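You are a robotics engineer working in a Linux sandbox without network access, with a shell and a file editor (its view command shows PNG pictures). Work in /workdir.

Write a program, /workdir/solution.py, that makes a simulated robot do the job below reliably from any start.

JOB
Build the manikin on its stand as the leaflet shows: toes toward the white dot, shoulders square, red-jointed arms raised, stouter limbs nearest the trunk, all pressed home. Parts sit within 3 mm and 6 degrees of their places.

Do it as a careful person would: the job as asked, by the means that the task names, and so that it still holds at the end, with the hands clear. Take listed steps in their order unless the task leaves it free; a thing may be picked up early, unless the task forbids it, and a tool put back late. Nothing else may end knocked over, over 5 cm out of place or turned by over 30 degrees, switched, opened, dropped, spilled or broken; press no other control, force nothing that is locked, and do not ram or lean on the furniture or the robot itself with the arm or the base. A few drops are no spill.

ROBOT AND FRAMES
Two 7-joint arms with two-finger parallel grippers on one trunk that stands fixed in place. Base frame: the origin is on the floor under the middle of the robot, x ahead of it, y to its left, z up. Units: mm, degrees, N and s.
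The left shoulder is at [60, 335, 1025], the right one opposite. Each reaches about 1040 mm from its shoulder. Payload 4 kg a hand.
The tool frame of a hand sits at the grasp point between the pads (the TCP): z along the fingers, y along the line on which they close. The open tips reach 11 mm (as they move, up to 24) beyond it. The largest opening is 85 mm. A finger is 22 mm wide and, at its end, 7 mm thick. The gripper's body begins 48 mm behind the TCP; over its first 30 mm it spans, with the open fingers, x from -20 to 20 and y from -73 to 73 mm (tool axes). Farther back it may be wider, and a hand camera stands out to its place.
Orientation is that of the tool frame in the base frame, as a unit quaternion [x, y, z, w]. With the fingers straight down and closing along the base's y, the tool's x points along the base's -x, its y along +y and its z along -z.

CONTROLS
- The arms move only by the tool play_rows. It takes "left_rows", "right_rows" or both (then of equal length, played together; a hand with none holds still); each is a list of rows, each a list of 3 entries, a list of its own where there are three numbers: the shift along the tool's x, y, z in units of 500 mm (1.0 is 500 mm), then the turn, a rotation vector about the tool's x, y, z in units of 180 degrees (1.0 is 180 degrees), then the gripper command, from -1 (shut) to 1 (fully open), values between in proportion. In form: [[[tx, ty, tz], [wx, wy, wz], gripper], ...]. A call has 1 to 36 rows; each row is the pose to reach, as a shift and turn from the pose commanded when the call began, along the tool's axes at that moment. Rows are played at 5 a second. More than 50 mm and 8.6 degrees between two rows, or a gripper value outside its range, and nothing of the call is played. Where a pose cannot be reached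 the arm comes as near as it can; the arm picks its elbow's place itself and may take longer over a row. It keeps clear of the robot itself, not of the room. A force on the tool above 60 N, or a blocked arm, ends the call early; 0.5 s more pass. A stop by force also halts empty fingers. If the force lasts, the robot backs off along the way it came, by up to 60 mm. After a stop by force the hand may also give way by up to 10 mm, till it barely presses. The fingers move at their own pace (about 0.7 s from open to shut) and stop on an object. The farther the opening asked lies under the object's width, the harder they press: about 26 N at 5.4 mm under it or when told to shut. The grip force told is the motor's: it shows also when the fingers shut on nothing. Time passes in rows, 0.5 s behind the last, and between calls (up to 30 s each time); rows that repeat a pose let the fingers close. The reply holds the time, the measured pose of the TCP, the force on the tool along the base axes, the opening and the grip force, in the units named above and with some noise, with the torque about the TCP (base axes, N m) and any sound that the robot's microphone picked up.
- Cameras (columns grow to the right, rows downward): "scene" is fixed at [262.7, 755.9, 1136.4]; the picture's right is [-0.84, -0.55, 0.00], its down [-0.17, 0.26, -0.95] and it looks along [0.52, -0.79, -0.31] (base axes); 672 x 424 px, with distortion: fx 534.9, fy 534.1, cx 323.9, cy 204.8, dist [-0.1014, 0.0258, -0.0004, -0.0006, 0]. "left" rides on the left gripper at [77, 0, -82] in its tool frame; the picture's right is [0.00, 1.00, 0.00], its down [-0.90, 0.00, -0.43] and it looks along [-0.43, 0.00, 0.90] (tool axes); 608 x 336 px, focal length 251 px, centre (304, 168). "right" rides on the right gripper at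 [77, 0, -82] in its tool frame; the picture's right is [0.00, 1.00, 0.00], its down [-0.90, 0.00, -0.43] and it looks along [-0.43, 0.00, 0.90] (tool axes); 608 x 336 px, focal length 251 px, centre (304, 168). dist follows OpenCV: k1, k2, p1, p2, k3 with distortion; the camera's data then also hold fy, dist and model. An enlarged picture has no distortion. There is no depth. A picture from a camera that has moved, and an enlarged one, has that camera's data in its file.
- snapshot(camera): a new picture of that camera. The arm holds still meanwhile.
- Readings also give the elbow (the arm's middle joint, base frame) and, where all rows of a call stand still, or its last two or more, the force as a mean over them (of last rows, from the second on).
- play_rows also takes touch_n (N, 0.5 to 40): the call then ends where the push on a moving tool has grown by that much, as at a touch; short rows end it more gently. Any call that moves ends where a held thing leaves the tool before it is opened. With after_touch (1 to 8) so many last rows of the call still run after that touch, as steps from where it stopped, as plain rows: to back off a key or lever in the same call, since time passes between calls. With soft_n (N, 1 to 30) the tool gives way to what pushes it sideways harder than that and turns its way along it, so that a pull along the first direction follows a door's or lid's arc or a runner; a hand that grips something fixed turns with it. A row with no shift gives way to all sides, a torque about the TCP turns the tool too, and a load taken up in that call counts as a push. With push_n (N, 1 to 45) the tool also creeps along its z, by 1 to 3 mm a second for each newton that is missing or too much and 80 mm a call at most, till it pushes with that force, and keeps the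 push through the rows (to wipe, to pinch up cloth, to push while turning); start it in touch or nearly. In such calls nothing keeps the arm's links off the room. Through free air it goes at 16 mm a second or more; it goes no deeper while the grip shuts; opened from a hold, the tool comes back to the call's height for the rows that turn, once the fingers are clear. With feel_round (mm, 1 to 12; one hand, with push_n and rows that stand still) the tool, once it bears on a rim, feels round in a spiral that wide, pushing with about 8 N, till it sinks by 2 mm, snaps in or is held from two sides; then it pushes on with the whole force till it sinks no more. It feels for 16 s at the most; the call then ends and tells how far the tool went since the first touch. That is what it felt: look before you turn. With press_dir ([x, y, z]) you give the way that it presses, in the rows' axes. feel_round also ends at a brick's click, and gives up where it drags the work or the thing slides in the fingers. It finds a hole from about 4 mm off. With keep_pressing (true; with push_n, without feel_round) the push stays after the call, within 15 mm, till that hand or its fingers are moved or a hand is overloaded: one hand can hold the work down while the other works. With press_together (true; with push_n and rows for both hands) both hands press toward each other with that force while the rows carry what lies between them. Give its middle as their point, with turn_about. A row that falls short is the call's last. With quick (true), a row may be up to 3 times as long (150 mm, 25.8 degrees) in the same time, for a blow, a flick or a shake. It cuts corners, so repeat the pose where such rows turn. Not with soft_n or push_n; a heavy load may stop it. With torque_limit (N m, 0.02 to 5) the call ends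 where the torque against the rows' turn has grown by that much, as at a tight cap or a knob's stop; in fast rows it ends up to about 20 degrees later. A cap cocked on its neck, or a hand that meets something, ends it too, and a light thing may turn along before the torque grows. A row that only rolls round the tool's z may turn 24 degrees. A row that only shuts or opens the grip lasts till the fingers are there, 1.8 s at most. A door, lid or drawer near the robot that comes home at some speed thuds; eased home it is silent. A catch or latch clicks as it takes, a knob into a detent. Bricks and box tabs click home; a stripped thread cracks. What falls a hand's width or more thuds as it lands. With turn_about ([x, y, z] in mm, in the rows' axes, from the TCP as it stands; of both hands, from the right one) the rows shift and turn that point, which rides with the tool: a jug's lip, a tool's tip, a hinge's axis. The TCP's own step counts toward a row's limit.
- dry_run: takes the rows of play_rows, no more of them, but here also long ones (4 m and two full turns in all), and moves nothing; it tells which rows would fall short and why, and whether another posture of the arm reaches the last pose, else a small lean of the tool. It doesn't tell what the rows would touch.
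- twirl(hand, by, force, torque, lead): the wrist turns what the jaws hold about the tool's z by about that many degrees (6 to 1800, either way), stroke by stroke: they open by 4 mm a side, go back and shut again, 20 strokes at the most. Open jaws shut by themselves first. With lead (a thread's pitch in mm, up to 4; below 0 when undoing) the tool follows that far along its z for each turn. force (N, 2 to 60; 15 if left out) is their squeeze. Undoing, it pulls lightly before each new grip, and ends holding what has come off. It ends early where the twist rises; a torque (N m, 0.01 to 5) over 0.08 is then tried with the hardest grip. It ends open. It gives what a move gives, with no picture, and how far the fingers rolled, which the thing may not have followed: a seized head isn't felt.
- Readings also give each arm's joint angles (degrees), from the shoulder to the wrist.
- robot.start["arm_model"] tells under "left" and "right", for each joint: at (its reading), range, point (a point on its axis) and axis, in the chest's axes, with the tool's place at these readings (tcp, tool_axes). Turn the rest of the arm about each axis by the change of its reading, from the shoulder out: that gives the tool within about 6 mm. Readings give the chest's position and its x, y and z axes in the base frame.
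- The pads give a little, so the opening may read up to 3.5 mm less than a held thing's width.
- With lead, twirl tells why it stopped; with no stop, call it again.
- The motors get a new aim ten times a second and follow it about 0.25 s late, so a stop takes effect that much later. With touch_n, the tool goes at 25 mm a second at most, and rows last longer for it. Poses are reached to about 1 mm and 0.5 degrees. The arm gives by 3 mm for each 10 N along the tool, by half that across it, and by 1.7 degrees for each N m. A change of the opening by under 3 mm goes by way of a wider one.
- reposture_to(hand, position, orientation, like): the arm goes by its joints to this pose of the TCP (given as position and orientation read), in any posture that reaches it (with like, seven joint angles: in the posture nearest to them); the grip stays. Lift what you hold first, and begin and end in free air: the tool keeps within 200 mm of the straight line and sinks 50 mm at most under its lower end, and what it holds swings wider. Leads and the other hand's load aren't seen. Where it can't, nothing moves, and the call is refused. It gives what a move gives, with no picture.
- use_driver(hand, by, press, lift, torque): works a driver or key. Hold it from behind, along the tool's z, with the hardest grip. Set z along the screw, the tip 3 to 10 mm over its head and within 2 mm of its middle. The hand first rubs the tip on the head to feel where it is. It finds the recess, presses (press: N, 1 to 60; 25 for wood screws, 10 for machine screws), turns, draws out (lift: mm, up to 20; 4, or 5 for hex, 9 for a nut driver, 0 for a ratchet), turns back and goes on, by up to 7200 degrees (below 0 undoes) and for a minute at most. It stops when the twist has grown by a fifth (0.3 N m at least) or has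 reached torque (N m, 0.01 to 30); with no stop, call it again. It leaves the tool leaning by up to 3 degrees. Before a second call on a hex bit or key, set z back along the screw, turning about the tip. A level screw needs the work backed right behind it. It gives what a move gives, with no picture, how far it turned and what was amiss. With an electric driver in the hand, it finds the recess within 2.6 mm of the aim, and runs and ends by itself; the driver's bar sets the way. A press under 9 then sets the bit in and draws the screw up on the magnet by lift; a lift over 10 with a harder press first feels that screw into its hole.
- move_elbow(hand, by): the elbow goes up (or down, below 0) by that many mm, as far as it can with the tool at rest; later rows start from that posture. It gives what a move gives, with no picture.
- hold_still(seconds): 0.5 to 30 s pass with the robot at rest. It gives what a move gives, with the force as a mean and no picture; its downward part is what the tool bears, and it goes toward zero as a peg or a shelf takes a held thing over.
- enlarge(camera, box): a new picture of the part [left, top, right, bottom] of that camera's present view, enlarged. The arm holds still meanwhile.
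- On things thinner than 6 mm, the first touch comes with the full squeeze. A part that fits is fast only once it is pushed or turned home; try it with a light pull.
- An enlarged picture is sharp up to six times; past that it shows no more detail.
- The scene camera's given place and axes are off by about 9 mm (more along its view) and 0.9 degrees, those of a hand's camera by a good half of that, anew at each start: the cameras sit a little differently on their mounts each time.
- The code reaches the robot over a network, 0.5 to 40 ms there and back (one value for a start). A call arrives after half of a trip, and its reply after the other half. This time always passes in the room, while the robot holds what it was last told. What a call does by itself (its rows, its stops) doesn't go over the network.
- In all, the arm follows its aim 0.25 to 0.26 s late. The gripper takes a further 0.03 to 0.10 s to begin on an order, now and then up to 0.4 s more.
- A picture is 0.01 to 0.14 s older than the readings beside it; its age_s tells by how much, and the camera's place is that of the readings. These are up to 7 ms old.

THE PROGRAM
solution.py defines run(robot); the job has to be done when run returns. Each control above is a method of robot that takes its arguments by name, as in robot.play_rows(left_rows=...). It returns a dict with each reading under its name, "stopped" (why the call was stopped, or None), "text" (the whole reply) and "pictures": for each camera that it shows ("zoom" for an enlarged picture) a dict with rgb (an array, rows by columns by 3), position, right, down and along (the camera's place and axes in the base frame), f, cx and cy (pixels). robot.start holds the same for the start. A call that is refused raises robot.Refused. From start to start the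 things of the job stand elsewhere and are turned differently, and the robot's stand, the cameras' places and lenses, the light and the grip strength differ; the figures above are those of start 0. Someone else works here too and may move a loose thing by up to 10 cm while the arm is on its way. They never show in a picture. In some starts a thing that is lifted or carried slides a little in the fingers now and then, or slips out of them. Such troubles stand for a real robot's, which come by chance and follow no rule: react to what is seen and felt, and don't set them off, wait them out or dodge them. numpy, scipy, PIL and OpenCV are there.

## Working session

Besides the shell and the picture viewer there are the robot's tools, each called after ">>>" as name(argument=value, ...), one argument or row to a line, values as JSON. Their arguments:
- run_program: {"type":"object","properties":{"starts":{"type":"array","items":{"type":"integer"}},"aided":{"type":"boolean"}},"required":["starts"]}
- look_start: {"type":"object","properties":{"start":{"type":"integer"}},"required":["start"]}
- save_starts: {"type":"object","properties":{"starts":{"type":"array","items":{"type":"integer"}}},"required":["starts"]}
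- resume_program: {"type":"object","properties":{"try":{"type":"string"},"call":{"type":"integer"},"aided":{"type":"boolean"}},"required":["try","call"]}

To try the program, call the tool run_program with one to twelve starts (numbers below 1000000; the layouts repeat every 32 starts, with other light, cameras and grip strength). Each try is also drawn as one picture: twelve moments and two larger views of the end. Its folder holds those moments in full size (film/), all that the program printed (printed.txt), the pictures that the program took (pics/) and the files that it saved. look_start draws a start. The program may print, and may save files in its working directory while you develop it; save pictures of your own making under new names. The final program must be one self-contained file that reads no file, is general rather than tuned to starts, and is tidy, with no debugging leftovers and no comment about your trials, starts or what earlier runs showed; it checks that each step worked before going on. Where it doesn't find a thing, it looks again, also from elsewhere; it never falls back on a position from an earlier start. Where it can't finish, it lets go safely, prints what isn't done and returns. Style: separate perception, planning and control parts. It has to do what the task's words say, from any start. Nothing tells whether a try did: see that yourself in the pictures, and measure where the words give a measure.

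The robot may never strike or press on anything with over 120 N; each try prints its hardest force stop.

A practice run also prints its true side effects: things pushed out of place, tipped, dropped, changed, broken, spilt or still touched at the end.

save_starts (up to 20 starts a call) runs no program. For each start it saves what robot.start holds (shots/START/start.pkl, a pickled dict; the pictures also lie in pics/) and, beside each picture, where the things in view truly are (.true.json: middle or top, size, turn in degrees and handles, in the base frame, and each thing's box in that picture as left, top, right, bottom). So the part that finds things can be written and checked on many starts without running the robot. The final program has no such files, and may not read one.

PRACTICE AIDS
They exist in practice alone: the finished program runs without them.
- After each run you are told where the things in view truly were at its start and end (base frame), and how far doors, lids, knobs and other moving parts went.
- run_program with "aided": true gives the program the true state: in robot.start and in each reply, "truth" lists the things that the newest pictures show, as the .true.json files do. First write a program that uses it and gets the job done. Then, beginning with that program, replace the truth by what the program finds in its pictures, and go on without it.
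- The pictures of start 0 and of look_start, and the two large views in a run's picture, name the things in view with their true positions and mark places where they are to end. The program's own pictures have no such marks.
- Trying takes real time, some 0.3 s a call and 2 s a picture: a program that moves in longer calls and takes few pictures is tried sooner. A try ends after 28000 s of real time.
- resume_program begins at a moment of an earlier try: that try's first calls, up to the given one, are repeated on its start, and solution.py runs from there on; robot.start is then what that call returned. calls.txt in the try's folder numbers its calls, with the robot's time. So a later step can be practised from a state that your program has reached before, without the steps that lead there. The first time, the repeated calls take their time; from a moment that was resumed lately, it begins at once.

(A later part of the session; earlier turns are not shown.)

```bash
cd /workdir && cat src/1_model.py src/2_perception.py
```

```text
"""Builds the drawing manikin on its stand, in the order of its leaflet.

Model:       the shapes of the parts and of the gripper.
Perception:  finds the parts and fits their outlines to the hand cameras' pictures.
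Planning:    chooses hand, grasp and route by reach and clearance.
Control:     moves the arms, grips, and presses parts home by feel.
Job:         ties these together and checks each step.

Lengths are in mm, angles in degrees, forces in N.  A pose is a 4 x 4 matrix.
"""
import itertools
import re
from collections import Counter
from dataclasses import dataclass, field
from functools import cache, cached_property

import cv2
import numpy as np
from scipy.ndimage import gaussian_filter
from scipy.optimize import least_squares
from scipy.spatial import ConvexHull
from scipy.spatial.transform import Rotation

# ======================================================================== geometry

UP = np.array([0.0, 0.0, 1.0])


def frame(rotation=np.eye(3), origin=(0, 0, 0)):
    pose = np.eye(4)
    pose[:3, :3], pose[:3, 3] = rotation, origin
    return pose


def turn(axes, angles):
    return frame(Rotation.from_euler(axes, angles, degrees=True).as_matrix())


def shift(*offset):
    return frame(origin=np.hstack(offset))


def apply(pose, points):
    """Maps points by a pose, or by each of a stack of poses."""
    points = np.asarray(points, float)
    if points.ndim == 1:
        return pose[..., :3, :3] @ points + pose[..., :3, 3]
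    return points @ np.swapaxes(pose[..., :3, :3], -1, -2) + pose[..., None, :3, 3]


def inverse(pose):
    return np.linalg.inv(pose)


def pose_of(step):
    """The pose(s) for a shift and a rotation vector, six numbers each."""
    step = np.asarray(step, float)
    pose = np.zeros(step.shape[:-1] + (4, 4))
    pose[..., :3, :3] = Rotation.from_rotvec(step[..., 3:], degrees=True).as_matrix()
    pose[..., :3, 3], pose[..., 3, 3] = step[..., :3], 1
    return pose


def step_of(pose):
    return np.r_[pose[:3, 3], Rotation.from_matrix(pose[:3, :3]).as_rotvec(degrees=True)]


def unit(vector):
    return vector / np.linalg.norm(vector, axis=-1, keepdims=True)


def angle_between(a, b):
    return np.degrees(np.arccos(np.clip((unit(a) * unit(b)).sum(-1), -1, 1)))


def bearing(vector):
    return np.degrees(np.arctan2(vector[..., 1], vector[..., 0]))


def wrapped(angle, period=360):
    return (angle + period / 2) % period - period / 2


def levelled(pose):
    return shift(pose[:3, 3]) @ turn("z", bearing(pose[:3, 0]))


def leaning(heading, lean):
    """Tool orientation with level jaws and the camera on top, leaning forward from straight down."""
    return turn("ZY", [heading, -lean]) @ np.diag([1.0, -1, -1, 1])


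# =========================================================================== model

USUAL_TABLE_HEIGHT = 740.0
STAND_HEIGHT, STAND_RADIUS, MAT_HEIGHT = 18.0, 55.0, 9.0
CAMERA_MOUNT = shift(77, 0, -82) @ turn("xyz", [-25.5, 0, 90])


class Piece:
    """A convex solid of one material."""

    def __init__(self, material, points):
        self.material, self.points = material, np.asarray(points, float)
        self.faces = np.unique(ConvexHull(self.points).equations.round(5), axis=0)
        self.centre = (self.points.min(0) + self.points.max(0)) / 2
        self.radius = np.linalg.norm(self.points - self.centre, axis=1).max()

    @cached_property
    def skin(self):
        """Points all over the surface, about 1.5 mm apart on a small piece."""
        spacing = max(1.5, self.radius / 14)
        corners = self.points[ConvexHull(self.points).simplices]
        shares = np.array([(a, b, 8 - a - b) for a in range(9) for b in range(9 - a)]) / 8
        points = (shares @ corners).reshape(-1, 3)
        return points[np.unique((points / spacing).round(), axis=0, return_index=True)[1]]

    def crossing(self, origin, ends):
        """Where the rays from origin (at 0) through the ends (at 1) enter and leave the solid."""
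        gap = -(self.faces[:, :3] @ origin + self.faces[:, 3])
        rate = (ends - origin) @ self.faces[:, :3].T
        at = gap / np.where(abs(rate) < 1e-9, 1e-9, rate)
        return np.where(rate < 0, at, -np.inf).max(1), np.where(rate >= 0, at, np.inf).min(1)


def lathe(material, profile, squash=1.0, at=(0, 0), sides=24):
    """A turned piece from (height, radius) pairs, squashed front to back."""
    angles = np.arange(sides) * 2 * np.pi / sides
    ring = np.c_[np.cos(angles), squash * np.sin(angles)]
    return Piece(material, np.concatenate([np.c_[at + r * ring, np.full(sides, z)] for z, r in profile]))


def ball(material, radius, centre, top=None):
    heights = np.linspace(0, top or centre + 0.8 * radius, 7)
    return lathe(material, [(z, np.sqrt(radius ** 2 - (z - centre) ** 2)) for z in heights])


def pin(base, length=8, at=(0, 0)):
    return lathe("steel", [(base, 2), (base + length - 1.6, 2), (base + length, 1.1)], at=at, sides=12)


def sole():
    points = []
    for z, bevel in ((0, 0), (8.4, 0), (9.2, 0.8)):
        for half, end, corner, way in ((6.6, 8.2, 3.4, 1), (7.3, -22.8, 6.0, -1)):
            for side, angle in itertools.product((1, -1), np.linspace(0, np.pi / 2, 5)):
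                points.append([side * (half - corner + (corner - bevel) * np.cos(angle)),
                               end + way * ((corner - bevel) * np.sin(angle) - corner), z])
    return Piece("wood", points)


def block(low, high):
    return Piece("black", list(itertools.product(*zip(low, high))))


class Kind:
    """A sort of part.  Its frame lies at the socket, z up along the pin, the front toward -y.

    period is the turn about z after which it looks the same, 0 for a round part."""

    def __init__(self, name, period, *pieces):
        self.name, self.period, self.pieces = name, period, pieces
        self.points = np.concatenate([piece.points for piece in pieces])
        self.solid = np.concatenate([piece.points for piece in pieces if piece.material != "steel"])
        self.centre = (self.solid.min(0) + self.solid.max(0)) / 2
        self.height = self.solid[:, 2].max()
        self.radius = np.linalg.norm(self.points - self.centre, axis=1).max()
        self.turn_per_mm = np.degrees(1 / np.hypot(*self.solid[:, :2].T).max()) if period else 0.0
        self.pins = [np.r_[piece.centre[:2], piece.points[:, 2].min()] for piece in pieces if piece.material == "steel"]

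    @cached_property
    def skin(self):
        return np.concatenate([piece.skin for piece in self.pieces])

    @cached_property
    def core(self):
        """A hundred points spread just under the surface of the wood."""
        skin = np.concatenate([piece.skin for piece in self.pieces if piece.material != "steel"])
        return self.centre + 0.9 * (np.random.default_rng(0).permutation(skin)[:100] - self.centre)

    @cached_property
    def rests(self):
        """The orientations in which it lies still on a level surface, upright first."""
        masses = [ConvexHull(piece.points).volume * (4 if piece.material == "steel" else 1) for piece in self.pieces]
        weight = np.average([piece.centre for piece in self.pieces], 0, masses)
        rests = [np.eye(4)]
        for axis in "xy" if self.period == 360 else "x":
            heights = np.array([-apply(turn(axis, a), self.points - weight)[:, 2].min() for a in range(360)])
            for angle in range(20, 341 if self.period == 360 else 181):
                around = np.roll(heights, 20 - angle)[:41] - heights[angle]
                sideways = axis == "x" or abs(wrapped(angle - 90, 180)) < 10
                if sideways and around.argmin() == 20 and min(around[:20].max(), around[21:].max()) > 0.1:
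                    rests.append(turn(axis, angle))
        return rests

    def set_down(self, orientation, spot):
        """Its pose when it rests in that orientation with its middle above the spot."""
        middle = apply(orientation, self.centre)
        return shift(spot - np.r_[middle[:2], apply(orientation, self.points)[:, 2].min()]) @ orientation


def alike(kind):
    """The turns that leave a part looking the same."""
    return np.array([turn("z", angle) for angle in range(0, 360, kind.period or 10)])


STAND = Kind("stand", 360,
             lathe("brown", [(-12.1, 55), (-4.6, 54.9), (-2.3, 52.9), (0, 50)], at=(0, -6), sides=48),
             lathe("white", [(0.4, 6), (0.85, 6)], at=(0, -45)), pin(0, at=(12.5, 0)), pin(0, at=(-12.5, 0)))
FOOT = Kind("foot", 360, sole(), lathe("wood", [(9.2, 5.9), (13, 5.2)]), pin(13))
SHIN = Kind("shin", 0, ball("dark", 5.4, 4.1),
            lathe("wood", [(7, 4.9), (16, 6.07), (24, 6.83), (31, 7.2), (38, 6.8), (44, 5.5)]), pin(44))
THIGH = Kind("thigh", 0, ball("dark", 6.8, 5.1),
             lathe("wood", [(8, 5.95), (17, 7.85), (25, 9.14), (33, 9.79), (40, 9.45), (46, 8)]), pin(46, 15))
HIP = Kind("hip block", 180,
           lathe("wood", [(0, 21.57), (6, 21.86), (12, 21.09), (17, 19.92), (20, 17.04), (22, 14.05)], 0.6), pin(22))
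WAIST = Kind("waist ball", 0, ball("dark", 11.33, 7.1, 14), pin(14))
CHEST = Kind("chest", 180,
             lathe("wood", [(0, 14.9), (10, 18), (20, 20.3), (29, 21.7), (36, 19), (39, 4)], 0.62), pin(39),
             *[piece for x in (26.5, -26.5) for piece in (
                 lathe("wood", [(20.8, 2.7), (25, 7.5), (30.8, 7.5), (34, 5.5)], at=(x, 0)), pin(34, at=(x, 0)))])
HEAD = Kind("head", 0, ball("dark", 5.97, 4.6),
            lathe("wood", [(8.6, 5.6), (13.2, 9.07), (21.4, 11.47), (27.4, 11.43), (34, 8.13), (36.4, 3.5)]))
UPPER_ARM = Kind("upper arm", 0, ball("red", 6.25, 4.5),
                 lathe("wood", [(8, 5.67), (14, 6.89), (20, 7.18), (26, 6.73), (32, 5.95), (37, 5.14)]), pin(37))
FOREARM = Kind("forearm", 0, ball("red", 5.3, 3.86),
               lathe("wood", [(7, 4.89), (13, 5.67), (19, 5.54), (25, 4.96), (31, 4.16)]), pin(31))
HAND = Kind("hand", 180, ball("red", 5.09, 3.75),
            lathe("wood", [(9.2, 4.5), (15.2, 6.74), (23, 5.9), (27, 2.14)], 0.63))
PEG = Kind("peg", 0, lathe("black", [(0, 2), (7, 2)], sides=8))

# The leaflet's steps: the part, the height of its seat above the stand, and the seats' places across the figure.
LEAFLET = [(FOOT, 0, (12.5, -12.5)), (SHIN, 13, (12.5, -12.5)), (THIGH, 57, (12.5, -12.5)), (HIP, 103, (0,)),
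           (WAIST, 125, (0,)), (CHEST, 139, (0,)), (HEAD, 178, (0,)), (UPPER_ARM, 173, (26.5, -26.5)),
           (FOREARM, 210, (26.5, -26.5)), (HAND, 241, (26.5, -26.5))]
PARTS = [kind for kind, _, _ in LEAFLET]

# Where on each part the pads should bear: front to back, and height.
GRIP_POINTS = {FOOT: [(-1, 7.6), (-6, 9)], SHIN: [(0, 31)], THIGH: [(0, 34)], HIP: [(0, 12)], WAIST: [(0, 7.4)],
               CHEST: [(0, 28)], HEAD: [(0, 24.4)], UPPER_ARM: [(0, 19.5)], FOREARM: [(0, 15)], HAND: [(0, 16)]}


@dataclass(eq=False)
class Body:
    kind: Kind
    pose: np.ndarray

    @property
    def centre(self):
        return apply(self.pose, self.kind.centre)

    @property
    def points(self):
        return apply(self.pose, self.kind.points)

    @property
    def upright(self):
        return angle_between(self.pose[:3, 2], UP) < 8


def joined(bodies):
    """Several bodies as one, in the frame of the first."""
    pose = bodies[0].pose
    pieces = [Piece(piece.material, apply(inverse(pose) @ body.pose, piece.points)) for body in bodies for piece in body.kind.pieces]
    return Body(Kind(bodies[0].kind.name, 360, *pieces), pose)


class Figure:
    """The stand, and the parts on it by their places (across the figure, height)."""

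    def __init__(self, stand):
        self.stand, self.parts = stand, {}

    @property
    def bodies(self):
        return [self.stand, *self.parts.values()]

    def move(self, change):
        for body in self.bodies:
            body.pose = change @ body.pose

    def pins_at(self, place):
        """The pins that hold the part at this place, each with the body that it belongs to."""
        planned = apply(self.stand.pose, (place[0], 0, place[1]))
        pins = [(apply(body.pose, base), body) for body in self.bodies for base in body.kind.pins]
        return [(base, body) for base, body in pins if abs(base[2] - planned[2]) < 4 and np.linalg.norm(base - planned) < 17]

    def bearers(self, place):
        return [body for _, body in self.pins_at(place)]

    def seat(self, place):
        """Where a part belongs: square to the stand, on the pins that bear it."""
        return frame(self.stand.pose[:3, :3], np.mean([base for base, _ in self.pins_at(place)], 0))

    def put(self, place, kind, twist=0.0, gap=0.0):
        """Notes a part at its place, turned that far from square and standing that proud; what is above rides on it."""
        self.parts[place] = Body(kind, self.seat(place) @ shift(gap * UP) @ turn("z", twist))
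        for other in sorted(self.parts, key=lambda other: other[1]):
            if other[1] > place[1] and self.bearers(other):
                self.parts[other].pose = frame(self.parts[other].pose[:3, :3], self.seat(other)[:3, 3])

    def twist(self, part):
        """How far a part is turned from square."""
        period = part.kind.period
        return wrapped(bearing(part.pose[:3, 0]) - bearing(self.stand.pose[:3, 0]), period) if period else 0.0

    def open_steps(self):
        """The leaflet's steps that aren't done, each as the kind of part and its empty places."""
        steps = [(kind, [(x, height) for x in across if (x, height) not in self.parts]) for kind, height, across in LEAFLET]
        return [(kind, places) for kind, places in steps if places]


@dataclass
class Ground:
    """What parts rest on: the table's height, the stand, and the mats with their pegs."""
    table: float
    stand: Body
    mats: list = field(default_factory=list)
    pegs: list = field(default_factory=list)

    def lay_mats(self, mats):
        """Notes the mats as they lie now.  The pegs go with a mat that has been moved."""
        for old, new in itertools.product(self.mats, mats):
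            yaw = wrapped(bearing(new.pose[:3, 0]) - bearing(old.pose[:3, 0]), 90)
            change = shift(new.centre) @ turn("z", yaw) @ shift(-old.centre)
            if 6 < abs(apply(change, old.points) - old.points).max() < 200:
                for peg in self.pegs:
                    if (peg.centre[1] > 0) == (old.centre[1] > 0):
                        peg.pose = change @ peg.pose
        self.mats = mats

    def on_peg(self, body):
        return body.upright and any(np.linalg.norm((body.pose - peg.pose)[:3, 3]) < 3 for peg in self.pegs)

    def level(self, points, margin=0.0):
        """The height of the ground under these points, with the raised things grown by the margin."""
        level = np.full(np.shape(points)[:-1], self.table)
        for mat in self.mats:
            on = (abs(apply(inverse(mat.pose), points)[..., :2]) < mat.kind.points[:, :2].max(0) + margin).all(-1)
            level = np.where(on, self.table + MAT_HEIGHT, level)
        on = np.linalg.norm((points - self.stand.centre)[..., :2], axis=-1) < STAND_RADIUS + margin
        return np.where(on, self.table + STAND_HEIGHT, level)


def fingertip(opening):
    """How far the fingers reach beyond the TCP."""
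    return np.sqrt(57.5 ** 2 - (opening / 2 - 5.5) ** 2) - 33


def gripper_boxes(opening):
    """The gripper, its camera and the wrist as boxes (low corner, high corner) in the tool frame."""
    half, tip = opening / 2, fingertip(opening)
    finger = [((-11, half, tip - 37.5), (11, half + 7, tip)),
              ((-7, half, tip - 12), (7, half + 11.5, tip - 6)),
              ((-7, half, tip - 38), (7, half + 13.5, tip - 11)),
              ((-19.5, half, tip - 50), (19.5, half + 32, tip - 36))]
    mirrored = [((x0, -y1, z0), (x1, -y0, z1)) for (x0, y0, z0), (x1, y1, z1) in finger]
    span = min(half + 47, 73)
    body = [((-20, -span, -78), (20, span, tip - 50)), ((-38, -45, -170), (38, 45, -78)), ((-54, -22, -120), (-38, 22, -78))]
    wrist = [((-48, -48, -200), (48, 48, -170)), ((-70, -70, -350), (70, 70, -200))]
    return np.array(finger + mirrored + body + wrist + [((38, -22, -125), (102, 22, -70))])


def pad(side):
    """A finger's end, with its rounded corners, in the frame of the fully open tool."""
    tip, arc = fingertip(85) - 0.8, np.linspace(0, np.pi / 2, 5)
    rim = [(8 + 3 * np.cos(angle), tip - 3 + 3 * np.sin(angle)) for angle in arc] + [(11, tip - 37)]
    return Piece("black", [(way * x, side * y, z) for x, z in rim for way in (1, -1) for y in (42.6, 49.6)])


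def swept(boxes, length):
    """The room that the boxes pass through as the tool backs off that far."""
    return boxes - [[0, 0, length], [0, 0, 0]]


def fingers(pose, opening):
    """The fingers as a body, for what they hide in a picture."""
    return Body(Kind("fingers", 360, *[block(*box) for box in gripper_boxes(opening)[:9]]), pose)


# ====================================================================== perception

WOOD_WARMTH = 0.25


@dataclass
class Mount:
    """How a hand's camera truly sits: a step in its own axes, its arm's offset in the base frame, and where it has the TCP."""
    step: np.ndarray = field(default_factory=lambda: np.zeros(6))
    offset: np.ndarray = field(default_factory=lambda: np.zeros(3))
    tcp: np.ndarray = field(default_factory=lambda: inverse(CAMERA_MOUNT)[:3, 3])

    def camera(self, told):
        return shift(self.offset) @ told @ pose_of(self.step)


class View:
    """One picture with its camera."""

    def __init__(self, picture, mount):
        axes = np.array([picture["right"], picture["down"], picture["along"]], float).T
        self.told = frame(Rotation.from_matrix(axes).as_matrix(), picture["position"])
        self.mount, self.focal = mount, picture["f"]
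        self.middle = np.array([picture["cx"], picture["cy"]]) - 0.5
        self.rgb = cv2.GaussianBlur(picture["rgb"].astype(np.float32), (0, 0), 0.8)
        self.size = np.array(self.rgb.shape[1::-1])
        red, green, blue = np.log(self.rgb + 8).transpose(2, 0, 1)
        self.warmth, self.yellowness = red - blue, 2 * green - red - blue
        self.tones = np.dstack([self.warmth, self.yellowness, (red + green + blue) / 6])

    @property
    def pose(self):
        return self.mount.camera(self.told)

    def project(self, points, pose=None):
        seen = apply(inverse(self.pose if pose is None else pose), points)
        return self.middle + self.focal * seen[..., :2] / np.maximum(seen[..., 2:], 1)

    def ray(self, pixel):
        pixel = np.asarray(pixel, float)
        return np.append((pixel - self.middle) / self.focal, np.ones(pixel.shape[:-1] + (1,)), -1) @ self.pose[:3, :3].T

    def on_level(self, pixel, height):
        eye, ray = self.pose[:3, 3], self.ray(pixel)
        return eye + ray * (height - eye[2]) / np.minimum(ray[..., 2:], -1e-6)

    def scale(self, point):
        """Pixels for each mm at that point."""
        return self.focal / max(apply(inverse(self.pose), point)[2], 1)

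    def shows(self, pixels, border=3):
        return ((pixels >= border) & (pixels <= self.size - 1 - border)).all(-1)

    def silhouette(self, bodies, materials=None):
        mask = np.zeros(self.warmth.shape, np.uint8)
        for body in bodies:
            for piece in body.kind.pieces:
                if materials is None or piece.material in materials:
                    pixels = np.clip(self.project(apply(body.pose, piece.points)), -4000, 4000)
                    cv2.fillConvexPoly(mask, cv2.convexHull((pixels * 8).astype(np.int32)), 1, shift=3)
        return mask > 0

    def edge_maps(self, slack):
        """For each of eight directions, how strong an edge lies within slack pixels."""
        tones = cv2.GaussianBlur(self.tones, (0, 0), 0.8)
        across, down = (cv2.Sobel(tones, -1, dx, 1 - dx) / 8 for dx in (1, 0))
        xx, xy, yy = (across * across).sum(2), (across * down).sum(2), (down * down).sum(2)
        strength = np.clip(np.sqrt(xx + yy) / 0.06 - 0.25, 0, 1)
        direction = np.arctan2(2 * xy, xx - yy)
        disc = cv2.getStructuringElement(cv2.MORPH_ELLIPSE, (2 * slack + 1,) * 2)
        return np.array([cv2.GaussianBlur(cv2.dilate(strength * np.maximum(np.cos(direction - angle), 0) ** 2, disc),
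                                          (0, 0), 0.6 * slack) for angle in np.arange(8) * np.pi / 4])

    def edges(self, pixels, normals, reach):
        """The colour edges next to these pixels along their normals: how far off, and whether there is one."""
        steps = np.arange(-reach - 2, reach + 2.01, 0.5)
        at = (pixels[:, None] + steps[:, None] * normals[:, None]).astype(np.float32)
        tones, rgb = (np.linalg.norm(np.gradient(cv2.remap(image, at, None, cv2.INTER_LINEAR,
                                                           borderMode=cv2.BORDER_REPLICATE), axis=1), axis=2) * 2
                      for image in (self.tones, self.rgb))
        peaks = (tones >= np.roll(tones, 1, 1)) & (tones >= np.roll(tones, -1, 1)) & (abs(steps) <= reach)
        merit = np.sqrt(tones) * peaks * np.exp(-0.5 * (steps / reach) ** 2)
        best = merit.argmax(1)
        rows = np.arange(len(best))
        weight = rgb ** 3 * (abs(steps - steps[best, None]) <= 2) + 1e-9
        return (weight * steps).sum(1) / weight.sum(1), (merit[rows, best] > 0) & (tones[rows, best] > 0.035)


@dataclass
class Outline:
    """Points of a body, in its own frame, that lie on its visible outline in a view."""
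    view: View
    points: np.ndarray
    normals: np.ndarray
    piece: np.ndarray

    def only(self, keep):
        return Outline(self.view, self.points[keep], self.normals[keep], self.piece[keep])


def trace(body, view, others=(), spacing=4.0):
    """The outline of a body's pieces, without what is hidden or lies against the same material."""
    points, normals, owners = [], [], []
    for index, piece in enumerate(body.kind.pieces):
        pixels = view.project(apply(body.pose, piece.points))
        ring = cv2.convexHull(pixels.astype(np.float32), returnPoints=False)[:, 0]
        ring = np.r_[ring, ring[0]]
        sides = np.diff(pixels[ring], axis=0)
        along = np.r_[0, np.cumsum(np.linalg.norm(sides, axis=1))]
        at = np.linspace(0, along[-1], int(np.clip(along[-1] / spacing, 8, 200)) + 1)[1:] - 1e-3
        points.append(np.column_stack([np.interp(at, along, column) for column in piece.points[ring].T]))
        normals.append(unit(sides[np.searchsorted(along, at) - 1] @ [[0, -1], [1, 0]]))
        owners.append(np.full(len(at), index))
    outline = Outline(view, *map(np.concatenate, (points, normals, owners)))
    outline = outline.only(view.shows(view.project(apply(body.pose, outline.points))))

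    camera = view.pose
    beside = apply(body.pose, outline.points) + outline.normals @ camera[:3, :2].T * 1.5 / view.scale(body.centre)
    materials = np.array([piece.material for piece in body.kind.pieces])[outline.piece]
    keep = np.ones(len(beside), bool)
    for other in (body, *others):
        eye, ends = apply(inverse(other.pose), camera[:3, 3]), apply(inverse(other.pose), beside)
        for index, piece in enumerate(other.kind.pieces):
            near = keep & (np.linalg.norm(np.cross(unit(ends - eye), piece.centre - eye), axis=1) < piece.radius)
            if other is body:
                near &= outline.piece != index
            if near.any():
                enters, leaves = piece.crossing(eye, ends[near])
                keep[near] = (enters >= leaves) | ((enters > 0.9995) & (materials[near] != piece.material))
    return outline.only(keep)


def search(outlines, place, spread):
    """The step, within about three spreads, whose pose place(step) lays the outlines best on edges."""
    random = np.random.default_rng(0)
    steps = np.vstack([np.zeros(6), random.normal(size=(2500, 6)) * spread * 1.3])
    for slack, scatter in ((6, 0.25), (3, 0.1), (2, 0)):
        poses, merit = place(steps), -0.008 * ((steps / spread) ** 2).sum(1)
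        for outline in outlines:
            few = outline.only(slice(None, None, len(outline.points) // 90 + 1))
            pixels = np.clip(outline.view.project(apply(poses, few.points)).round(), 0, outline.view.size - 1).astype(int)
            direction = (bearing(few.normals) / 22.5).round().astype(int) % 8
            merit += outline.view.edge_maps(slack)[direction, pixels[..., 1], pixels[..., 0]].mean(1)
        best = steps[np.argsort(-merit)[:30]]
        steps = np.vstack([best, np.repeat(best, 40, 0) + random.normal(size=(1200, 6)) * spread * scatter])
    return best[0]


@dataclass
class Fit:
    """A fitted body, and for each view which points of its outline lie on an edge."""
    body: Body
    hits: list

    @property
    def support(self):
        """The share of the outline that lies on edges."""
        return np.concatenate(self.hits).mean() if self.hits else 0.0

    @property
    def good(self):
        return self.support > 0.62


def fit(body, views, spread, others=(), about=None, wide=True):
    """Lays a body's outline on the edges in the views.

    spread says how far it may shift and turn along the axes of the pose about (the base's, at its centre)."""
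    spread = np.maximum(spread, 1e-3)
    about = shift(body.centre) if about is None else about

    def place(step):
        return about @ pose_of(step) @ inverse(about) @ body.pose

    def outlines_at(step):
        outlines = [trace(Body(body.kind, place(step)), view, others) for view in views]
        return [outline for outline in outlines if len(outline.points) >= 12]

    def match(step, reach):
        for outline in outlines_at(step):
            pixels = outline.view.project(apply(place(step), outline.points))
            off, found = outline.view.edges(pixels, outline.normals, reach)
            yield outline, pixels + off[:, None] * outline.normals, found, off

    def misses(step, matches):
        pose = place(step)
        return np.concatenate([((outline.view.project(apply(pose, outline.points)) - edge) * outline.normals).sum(1)[found]
                               for outline, edge, found, _ in matches] + [np.zeros(0)])

    step = search(outlines_at(np.zeros(6)), place, spread) if wide else np.zeros(6)
    for reach in (5, 4, 3, 2.5):
        matches = list(match(step, reach))
        for _ in range(3):
            miss = misses(step, matches)
            slopes = np.column_stack([(misses(step + nudge, matches) - miss) * 100 for nudge in np.eye(6) * 0.01])
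            weighted = slopes.T * 0.25 / (1 + (miss / (0.4 * reach)) ** 2)
            step = step - np.linalg.solve(weighted @ slopes + np.diag(spread ** -2.0), weighted @ miss + step / spread ** 2)
    return Fit(Body(body.kind, place(step)), [found & (abs(off) < 2) for _, _, found, off in match(step, 3)])


def register(view, body, others):
    """Shifts a view's camera so that it shows a body where that is known to be; gives whether the body was seen."""
    found = fit(body, [view], [1.5, 1.5, 1.5, 0, 0, 0], others)
    if found.good:
        view.told = shift(body.centre - found.body.centre) @ view.told
    return found.good
```

```bash
cd /workdir && cat src/3_finding.py
```

```text
def plan_view(view, image, height, xs, ys):
    """An image of the view, laid flat on a level plane over the grid xs, ys."""
    grid = np.dstack(np.meshgrid(xs, ys, [height], indexing="ij"))
    return cv2.remap(image, view.project(grid).astype(np.float32), None, cv2.INTER_LINEAR, borderMode=cv2.BORDER_REPLICATE)


def spot_stand(view, table):
    """Roughly where the middle of the stand's top is: the most disc-like patch of brown on the table."""
    xs, ys = np.arange(520, 960, 3.0), np.arange(-420, 420, 3.0)
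    brown = plan_view(view, np.clip(view.warmth - view.yellowness, 0, 1), table + STAND_HEIGHT / 2, xs, ys)
    radius = np.hypot(*np.mgrid[-27:28, -27:28]) * 3
    disc, ring = radius < STAND_RADIUS - 6, (radius > STAND_RADIUS + 10) & (radius < 81)
    match = cv2.filter2D(brown, -1, disc / disc.sum() - ring / ring.sum())
    row, column = np.unravel_index(match.argmax(), match.shape)
    return np.array([xs[row], ys[column], table + STAND_HEIGHT]) if match.max() > 0.2 else None


def find_stand(view, middle, others=()):
    """Fits the stand near that middle: first its rim, then the white dot and the pins."""
    disc = Body(Kind("disc", 0, STAND.pieces[0]), shift(middle + (0, 6, 0)))
    disc = fit(disc, [view], [5, 5, 6, 0, 0, 0], others).body
    poses = [disc.pose @ shift(0, -6, 0) @ turn("z", yaw) @ shift(0, 6, 0) for yaw in range(0, 360, 3)]
    circle = np.c_[np.cos(np.arange(12) * np.pi / 6), np.sin(np.arange(12) * np.pi / 6), np.zeros(12)]
    inner, outer = (cv2.remap(np.log(view.rgb[..., 2] + 8), view.project(apply(np.array(poses), STAND.pieces[1].centre + r * circle))
                              .astype(np.float32), None, cv2.INTER_LINEAR, borderMode=cv2.BORDER_REPLICATE) for r in (3, 10))
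    stand = Body(STAND, poses[np.argmax(inner.mean(1) - outer.mean(1))])
    return fit(stand, [view], [2, 2, 2, 0.5, 0.5, 3], others)


def find_tcp(pictures):
    """Where the TCP lies in a hand camera's frame, by its pictures of the fully open fingers; None if they don't tell."""
    views = [View(picture, Mount()) for picture in pictures]
    for view in views:
        view.told = CAMERA_MOUNT
    knuckles = Body(Kind("knuckles", 360, *[block(*box) for box in gripper_boxes(85)[[3, 7, 8]]]), np.eye(4))
    found = fit(Body(Kind("pads", 360, pad(1), pad(-1)), np.eye(4)), views, [4, 4, 4, 0, 0, 0], [knuckles])
    return apply(inverse(CAMERA_MOUNT), found.body.pose[:3, 3]) if found.good else None


def calibrate(sightings, mounts):
    """Sets the mounts so that all sightings (view, fitted stand) agree, and gives the stand."""
    seen = [inverse(view.pose) @ stand.pose for view, stand in sightings]
    level = levelled(sightings[0][1].pose)

    def misses(x):
        mounts[0].step, mounts[1].step, mounts[1].offset = x[:6], x[6:12], x[12:15]
        stand = level @ pose_of([*x[15:18], 0, 0, x[18]])
        out = [x[:15] / ([4] * 3 + [0.4] * 3 + [4] * 3 + [0.4] * 3 + [1] * 3)]
        for (view, _), relative in zip(sightings, seen):
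            found = view.pose @ relative
            miss, ray = found[:3, 3] - stand[:3, 3], unit(stand[:3, 3] - view.pose[:3, 3])
            out += [np.cross(ray, miss) / 0.15, [ray @ miss / 1.0], step_of(inverse(stand) @ found)[3:] / (0.6, 0.6, 0.25)]
        return np.concatenate(out)

    start = np.r_[mounts[0].step, mounts[1].step, mounts[1].offset, np.zeros(4)]
    x = least_squares(misses, least_squares(misses, start).x, loss="soft_l1", f_scale=1.5).x
    return Body(STAND, level @ pose_of([*x[15:18], 0, 0, x[18]])), np.sqrt(np.mean(misses(x) ** 2))


def find_mats(view, table):
    """The blue mats that lie wholly in the view."""
    xs, ys = np.arange(540, 960, 2.0), np.arange(-560, 560, 2.0)
    warmth = plan_view(view, view.warmth, table + MAT_HEIGHT, xs, ys)
    blue = cv2.morphologyEx((warmth < np.median(warmth) - 0.27).astype(np.uint8), cv2.MORPH_OPEN, np.ones((5, 5), np.uint8))
    for contour in cv2.findContours(blue, cv2.RETR_EXTERNAL, cv2.CHAIN_APPROX_SIMPLE)[0]:
        (row, column), (length, width), angle = cv2.minAreaRect(contour[..., ::-1].copy())
        pose = shift(xs[0] + 2 * row, ys[0] + 2 * column, table) @ turn("z", angle)
        mat = Body(Kind("mat", 180, block((-length, -width, 0), (length, width, MAT_HEIGHT))), pose)
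        if min(length, width) > 40 and view.shows(view.project(apply(pose, mat.kind.points))).all():
            yield mat


@dataclass
class Patch:
    """A patch of wood colour in a view: its pixels, their middle, and about where that lies."""
    rows: np.ndarray
    columns: np.ndarray
    pixel: np.ndarray
    spot: np.ndarray
    whole: bool


def wood_in(view, ground, known):
    """Where a view shows wood that the known bodies don't explain, and where it shows those bodies."""
    scale = view.scale(view.on_level(view.size / 2, ground.table))
    window = np.ones((int(50 * scale) | 1,) * 2, np.uint8)
    backdrop = cv2.morphologyEx(cv2.medianBlur(view.warmth, 5), cv2.MORPH_OPEN, window)
    wood = (view.warmth - backdrop > 0.22 + 0.35 * np.clip(-backdrop, 0, 1)) | (view.rgb[..., 0] > 245)
    brush = np.ones((3, 3), np.uint8)
    stand, parts = (cv2.dilate(view.silhouette(bodies).astype(np.uint8), brush, iterations=int(scale) + 1) > 0
                    for bodies in ([ground.stand], [body for body in known if body is not ground.stand]))
    if (stand & ~parts).any():
        warmth, yellowness, _ = np.median(view.tones[stand & ~parts], 0)
        wood[stand] = ((abs(view.yellowness - yellowness) > 0.1) & (view.warmth > 0.5 * warmth))[stand]
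    return cv2.morphologyEx((wood & ~parts).astype(np.uint8), cv2.MORPH_OPEN, brush), parts


def patches(view, ground, known):
    """The patches of wood colour, of a part's size, that the known bodies don't explain."""
    count, labels, boxes, middles = cv2.connectedComponentsWithStats(wood_in(view, ground, known)[0])
    for label in range(1, count):
        left, top, width, height, area = boxes[label]
        spot = view.on_level(middles[label], ground.table + 15)
        if 45 < area / view.scale(spot) ** 2 < 4000:
            rows, columns = np.nonzero(labels == label)
            if np.percentile(view.warmth[rows, columns], 85) > WOOD_WARMTH:
                whole = view.shows(np.array([[left, top], [left + width, top + height]]), 2).all()
                yield Patch(rows, columns, middles[label], spot, whole)


def overlap(body, view, patch):
    """How well a body's silhouette covers a patch, and its pose slid along the ground to where it does so best."""
    corner = np.array([patch.columns.min(), patch.rows.min()]) - 40
    drawn = np.zeros((np.ptp(patch.rows) + 80, np.ptp(patch.columns) + 80), np.uint8)
    for piece in body.kind.pieces[::-1]:
        hull = cv2.convexHull(((view.project(apply(body.pose, piece.points)) - corner) * 8).astype(np.int32))
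        cv2.fillConvexPoly(drawn, hull, 1 if piece.material == "steel" else 2, shift=3)
    moments = cv2.moments((drawn == 2).astype(np.uint8))
    middle = np.array([moments["m10"], moments["m01"]]) / max(moments["m00"], 1)
    move = (patch.pixel - corner - middle).round().astype(int)
    covered = np.roll(drawn, move[::-1], (0, 1))[patch.rows - corner[1], patch.columns - corner[0]]
    slide = view.on_level(patch.pixel, body.centre[2]) - view.on_level(middle + corner, body.centre[2])
    return (covered == 2).sum() / (moments["m00"] + (covered == 0).sum()), shift(slide) @ body.pose


def find_standing(view, patch, kinds, ground, others):
    """The part of these kinds that, standing on a mat, explains a patch best; None where none does."""
    guesses = []
    for kind in kinds:
        rise = kind.centre[2] * UP
        spot = view.on_level(patch.pixel, ground.table + MAT_HEIGHT + rise[2]) - rise
        tried = [(*overlap(Body(kind, kind.set_down(turn("z", heading), spot)), view, patch), kind)
                 for heading in range(0, max(kind.period, 1), 15)]
        guesses += sorted(tried, key=lambda guess: -guess[0])[:1 + (kind is FOOT)]
    guesses.sort(key=lambda guess: -guess[0])
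    results = [(1.5, None)]
    for share, pose, kind in guesses[:5]:
        if share > max(0.5, guesses[0][0] - 0.1):
            found = fit(Body(kind, pose), [view], [1, 1, 0.3, 0, 0, 6 * (kind.period > 0)], others)
            if found.good:
                results.append((found.support + overlap(found.body, view, patch)[0], found.body))
    return max(results, key=lambda result: result[0])[1]


class Hull:
    """The room about a spot that unexplained wood may fill, as several views have it."""
    CELL = 1.5

    def __init__(self, views, spot, ground, known):
        self.cells = np.moveaxis(np.mgrid[-51:52:self.CELL, -51:52:self.CELL, -3:70:self.CELL], 0, -1) + (*spot[:2], ground.table)
        votes = []
        for view in views:
            wood, hidden = wood_in(view, ground, known)
            vote = np.pad(np.where(wood, view.warmth > WOOD_WARMTH, -1) * ~hidden, 1)
            pixels = np.clip(view.project(self.cells).round().astype(int) + 1, 0, view.size + 1)
            votes.append(vote[pixels[..., 1], pixels[..., 0]])
        agreed = np.maximum(np.sum(votes, 0), 0) / np.maximum(np.abs(votes).sum(0), 0.6 * len(views))
        self.filled = gaussian_filter(agreed ** 2 * (self.cells[..., 2] > ground.level(self.cells, -2)), 0.8, mode="constant")

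    def holds(self, points):
        """How surely wood lies at these points."""
        index = ((points - self.cells[0, 0, 0]) / self.CELL).round().astype(int)
        return self.filled[tuple(np.moveaxis(np.clip(index, 0, np.array(self.filled.shape) - 1), -1, 0))]

    def filling(self, kind, poses):
        """How surely wood lies all through a part, at each of these poses."""
        return self.holds(apply(poses, kind.core)).mean(-1)

    def best_pose(self, kind):
        """The pose in which a part fills the hull best."""
        random = np.random.default_rng(0)
        chance = gaussian_filter(self.filled, 2).ravel() ** 4 + 1e-12
        steps = np.c_[random.choice(self.cells.reshape(-1, 3), 20000, p=chance / chance.sum()),
                      Rotation.from_quat(random.normal(size=(20000, 4))).as_rotvec(degrees=True)]
        for scatter in (2, 1.4, 1, 0.6, 0.3, 0):
            best = steps[np.argsort(-self.filling(kind, pose_of(steps) @ shift(-kind.centre)))[:60]]
            steps = np.vstack([best, np.repeat(best, 50, 0) + random.normal(size=(3000, 6)) * scatter * (1, 1, 1, 6, 6, 6)])
        return pose_of(best[0]) @ shift(-kind.centre)

    def resting_poses(self, kind, spot):
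        """For each way in which a part rests, its best pose near that spot on the ground, and its best pose end for end."""
        shifts = np.array([shift(x, y, 0) for x, y in itertools.product(np.arange(-6, 6.1, 1.5), repeat=2)])
        for rest in kind.rests:
            poses = np.array([shifts @ kind.set_down(turn("z", heading) @ rest, spot) for heading in range(0, 360, 10)])
            filling = self.filling(kind, poses)
            best = filling.max(1).argmax()
            for heading in (best, best - 18)[:1 if rest is kind.rests[0] and kind.period < 360 else 2]:
                yield poses[heading, filling[heading].argmax()]

    def likely(self, kind, poses):
        """Those of the poses that fill the hull well, as bodies."""
        poses = np.array(list(poses))
        filling = self.filling(kind, poses)
        return [Body(kind, poses[index]) for index in np.argsort(-filling)[:8] if filling[index] > max(0.35, 0.65 * filling.max())]


def quarter_turns(kind):
    """The quarter and half turns about a part's middle that each give it another look."""
    turns = {}
    for rotation in Rotation.create_group("O").as_matrix().round():
        across = {0: 0 * UP, 180: abs(rotation[:, 0]), 360: rotation[:, 0]}[kind.period]
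        turns[(*rotation[:, 2], *across)] = shift(kind.centre) @ frame(rotation) @ shift(-kind.centre)
    return np.array(list(turns.values()))


def tumble(body, views, others):
    """Fits a body that is free to shift and turn every way, over again while it gains."""
    best = Fit(body, [])
    for _ in range(4):
        about = best.body.pose @ shift(body.kind.centre)
        found = fit(best.body, views, [1.2, 1.2, 1.5, 5, 5, 8 * (body.kind.period > 0)], others, about)
        if found.support < best.support + 0.02:
            break
        best = found
    return best


def settled(body, ground):
    """The body in the nearest pose in which it lies still on level ground."""
    up = body.pose[2, :3]
    ups = np.concatenate([(rest @ alike(body.kind))[:, 2, :3] for rest in body.kind.rests])
    nearest = ups[np.argmax(ups @ up)]
    tip = pose_of(np.r_[0, 0, 0, np.cross(nearest, up) / np.sinc(angle_between(nearest, up) / 180) * 180 / np.pi])
    return Body(body.kind, body.kind.set_down(frame(body.pose[:3, :3]) @ tip, np.r_[body.centre[:2], ground.level(body.centre)]))


def is_borne(body, ground, others):
    """Whether a body can lie where it is: not in the ground, and on it or against something."""
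    gap = (body.points[:, 2] - ground.level(body.points, -2)).min()
    return gap > -2.5 and (gap < 3 or any(np.linalg.norm(other.centre - body.centre) < other.kind.radius + body.kind.radius
                                          for other in others + ground.pegs))


def find_fallen(views, spot, kinds, ground, others):
    """The part of these kinds that the views show near a spot, however it lies; None where they show none."""
    def lying(body):
        found = fit(body, views, [1.2, 1.2, 0.3, 0, 0, 5], others)
        return found.support + 0.03, found.body

    hull, results = Hull(views, spot, ground, others), [(0.72, None)]
    for kind in kinds:
        guess = Body(kind, hull.best_pose(kind))
        below = np.r_[guess.centre[:2], ground.level(guess.centre)]
        tried = [lying(body) for body in hull.likely(kind, hull.resting_poses(kind, below))]
        if all(support < 0.95 for support, _ in tried):
            for body in hull.likely(kind, guess.pose @ quarter_turns(kind)):
                free = tumble(body, views, others)
                tried += [(free.support, free.body), lying(settled(free.body, ground))]
        results += [(support, body) for support, body in tried if is_borne(body, ground, others)]
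    return max(results, key=lambda result: result[0])[1]
```

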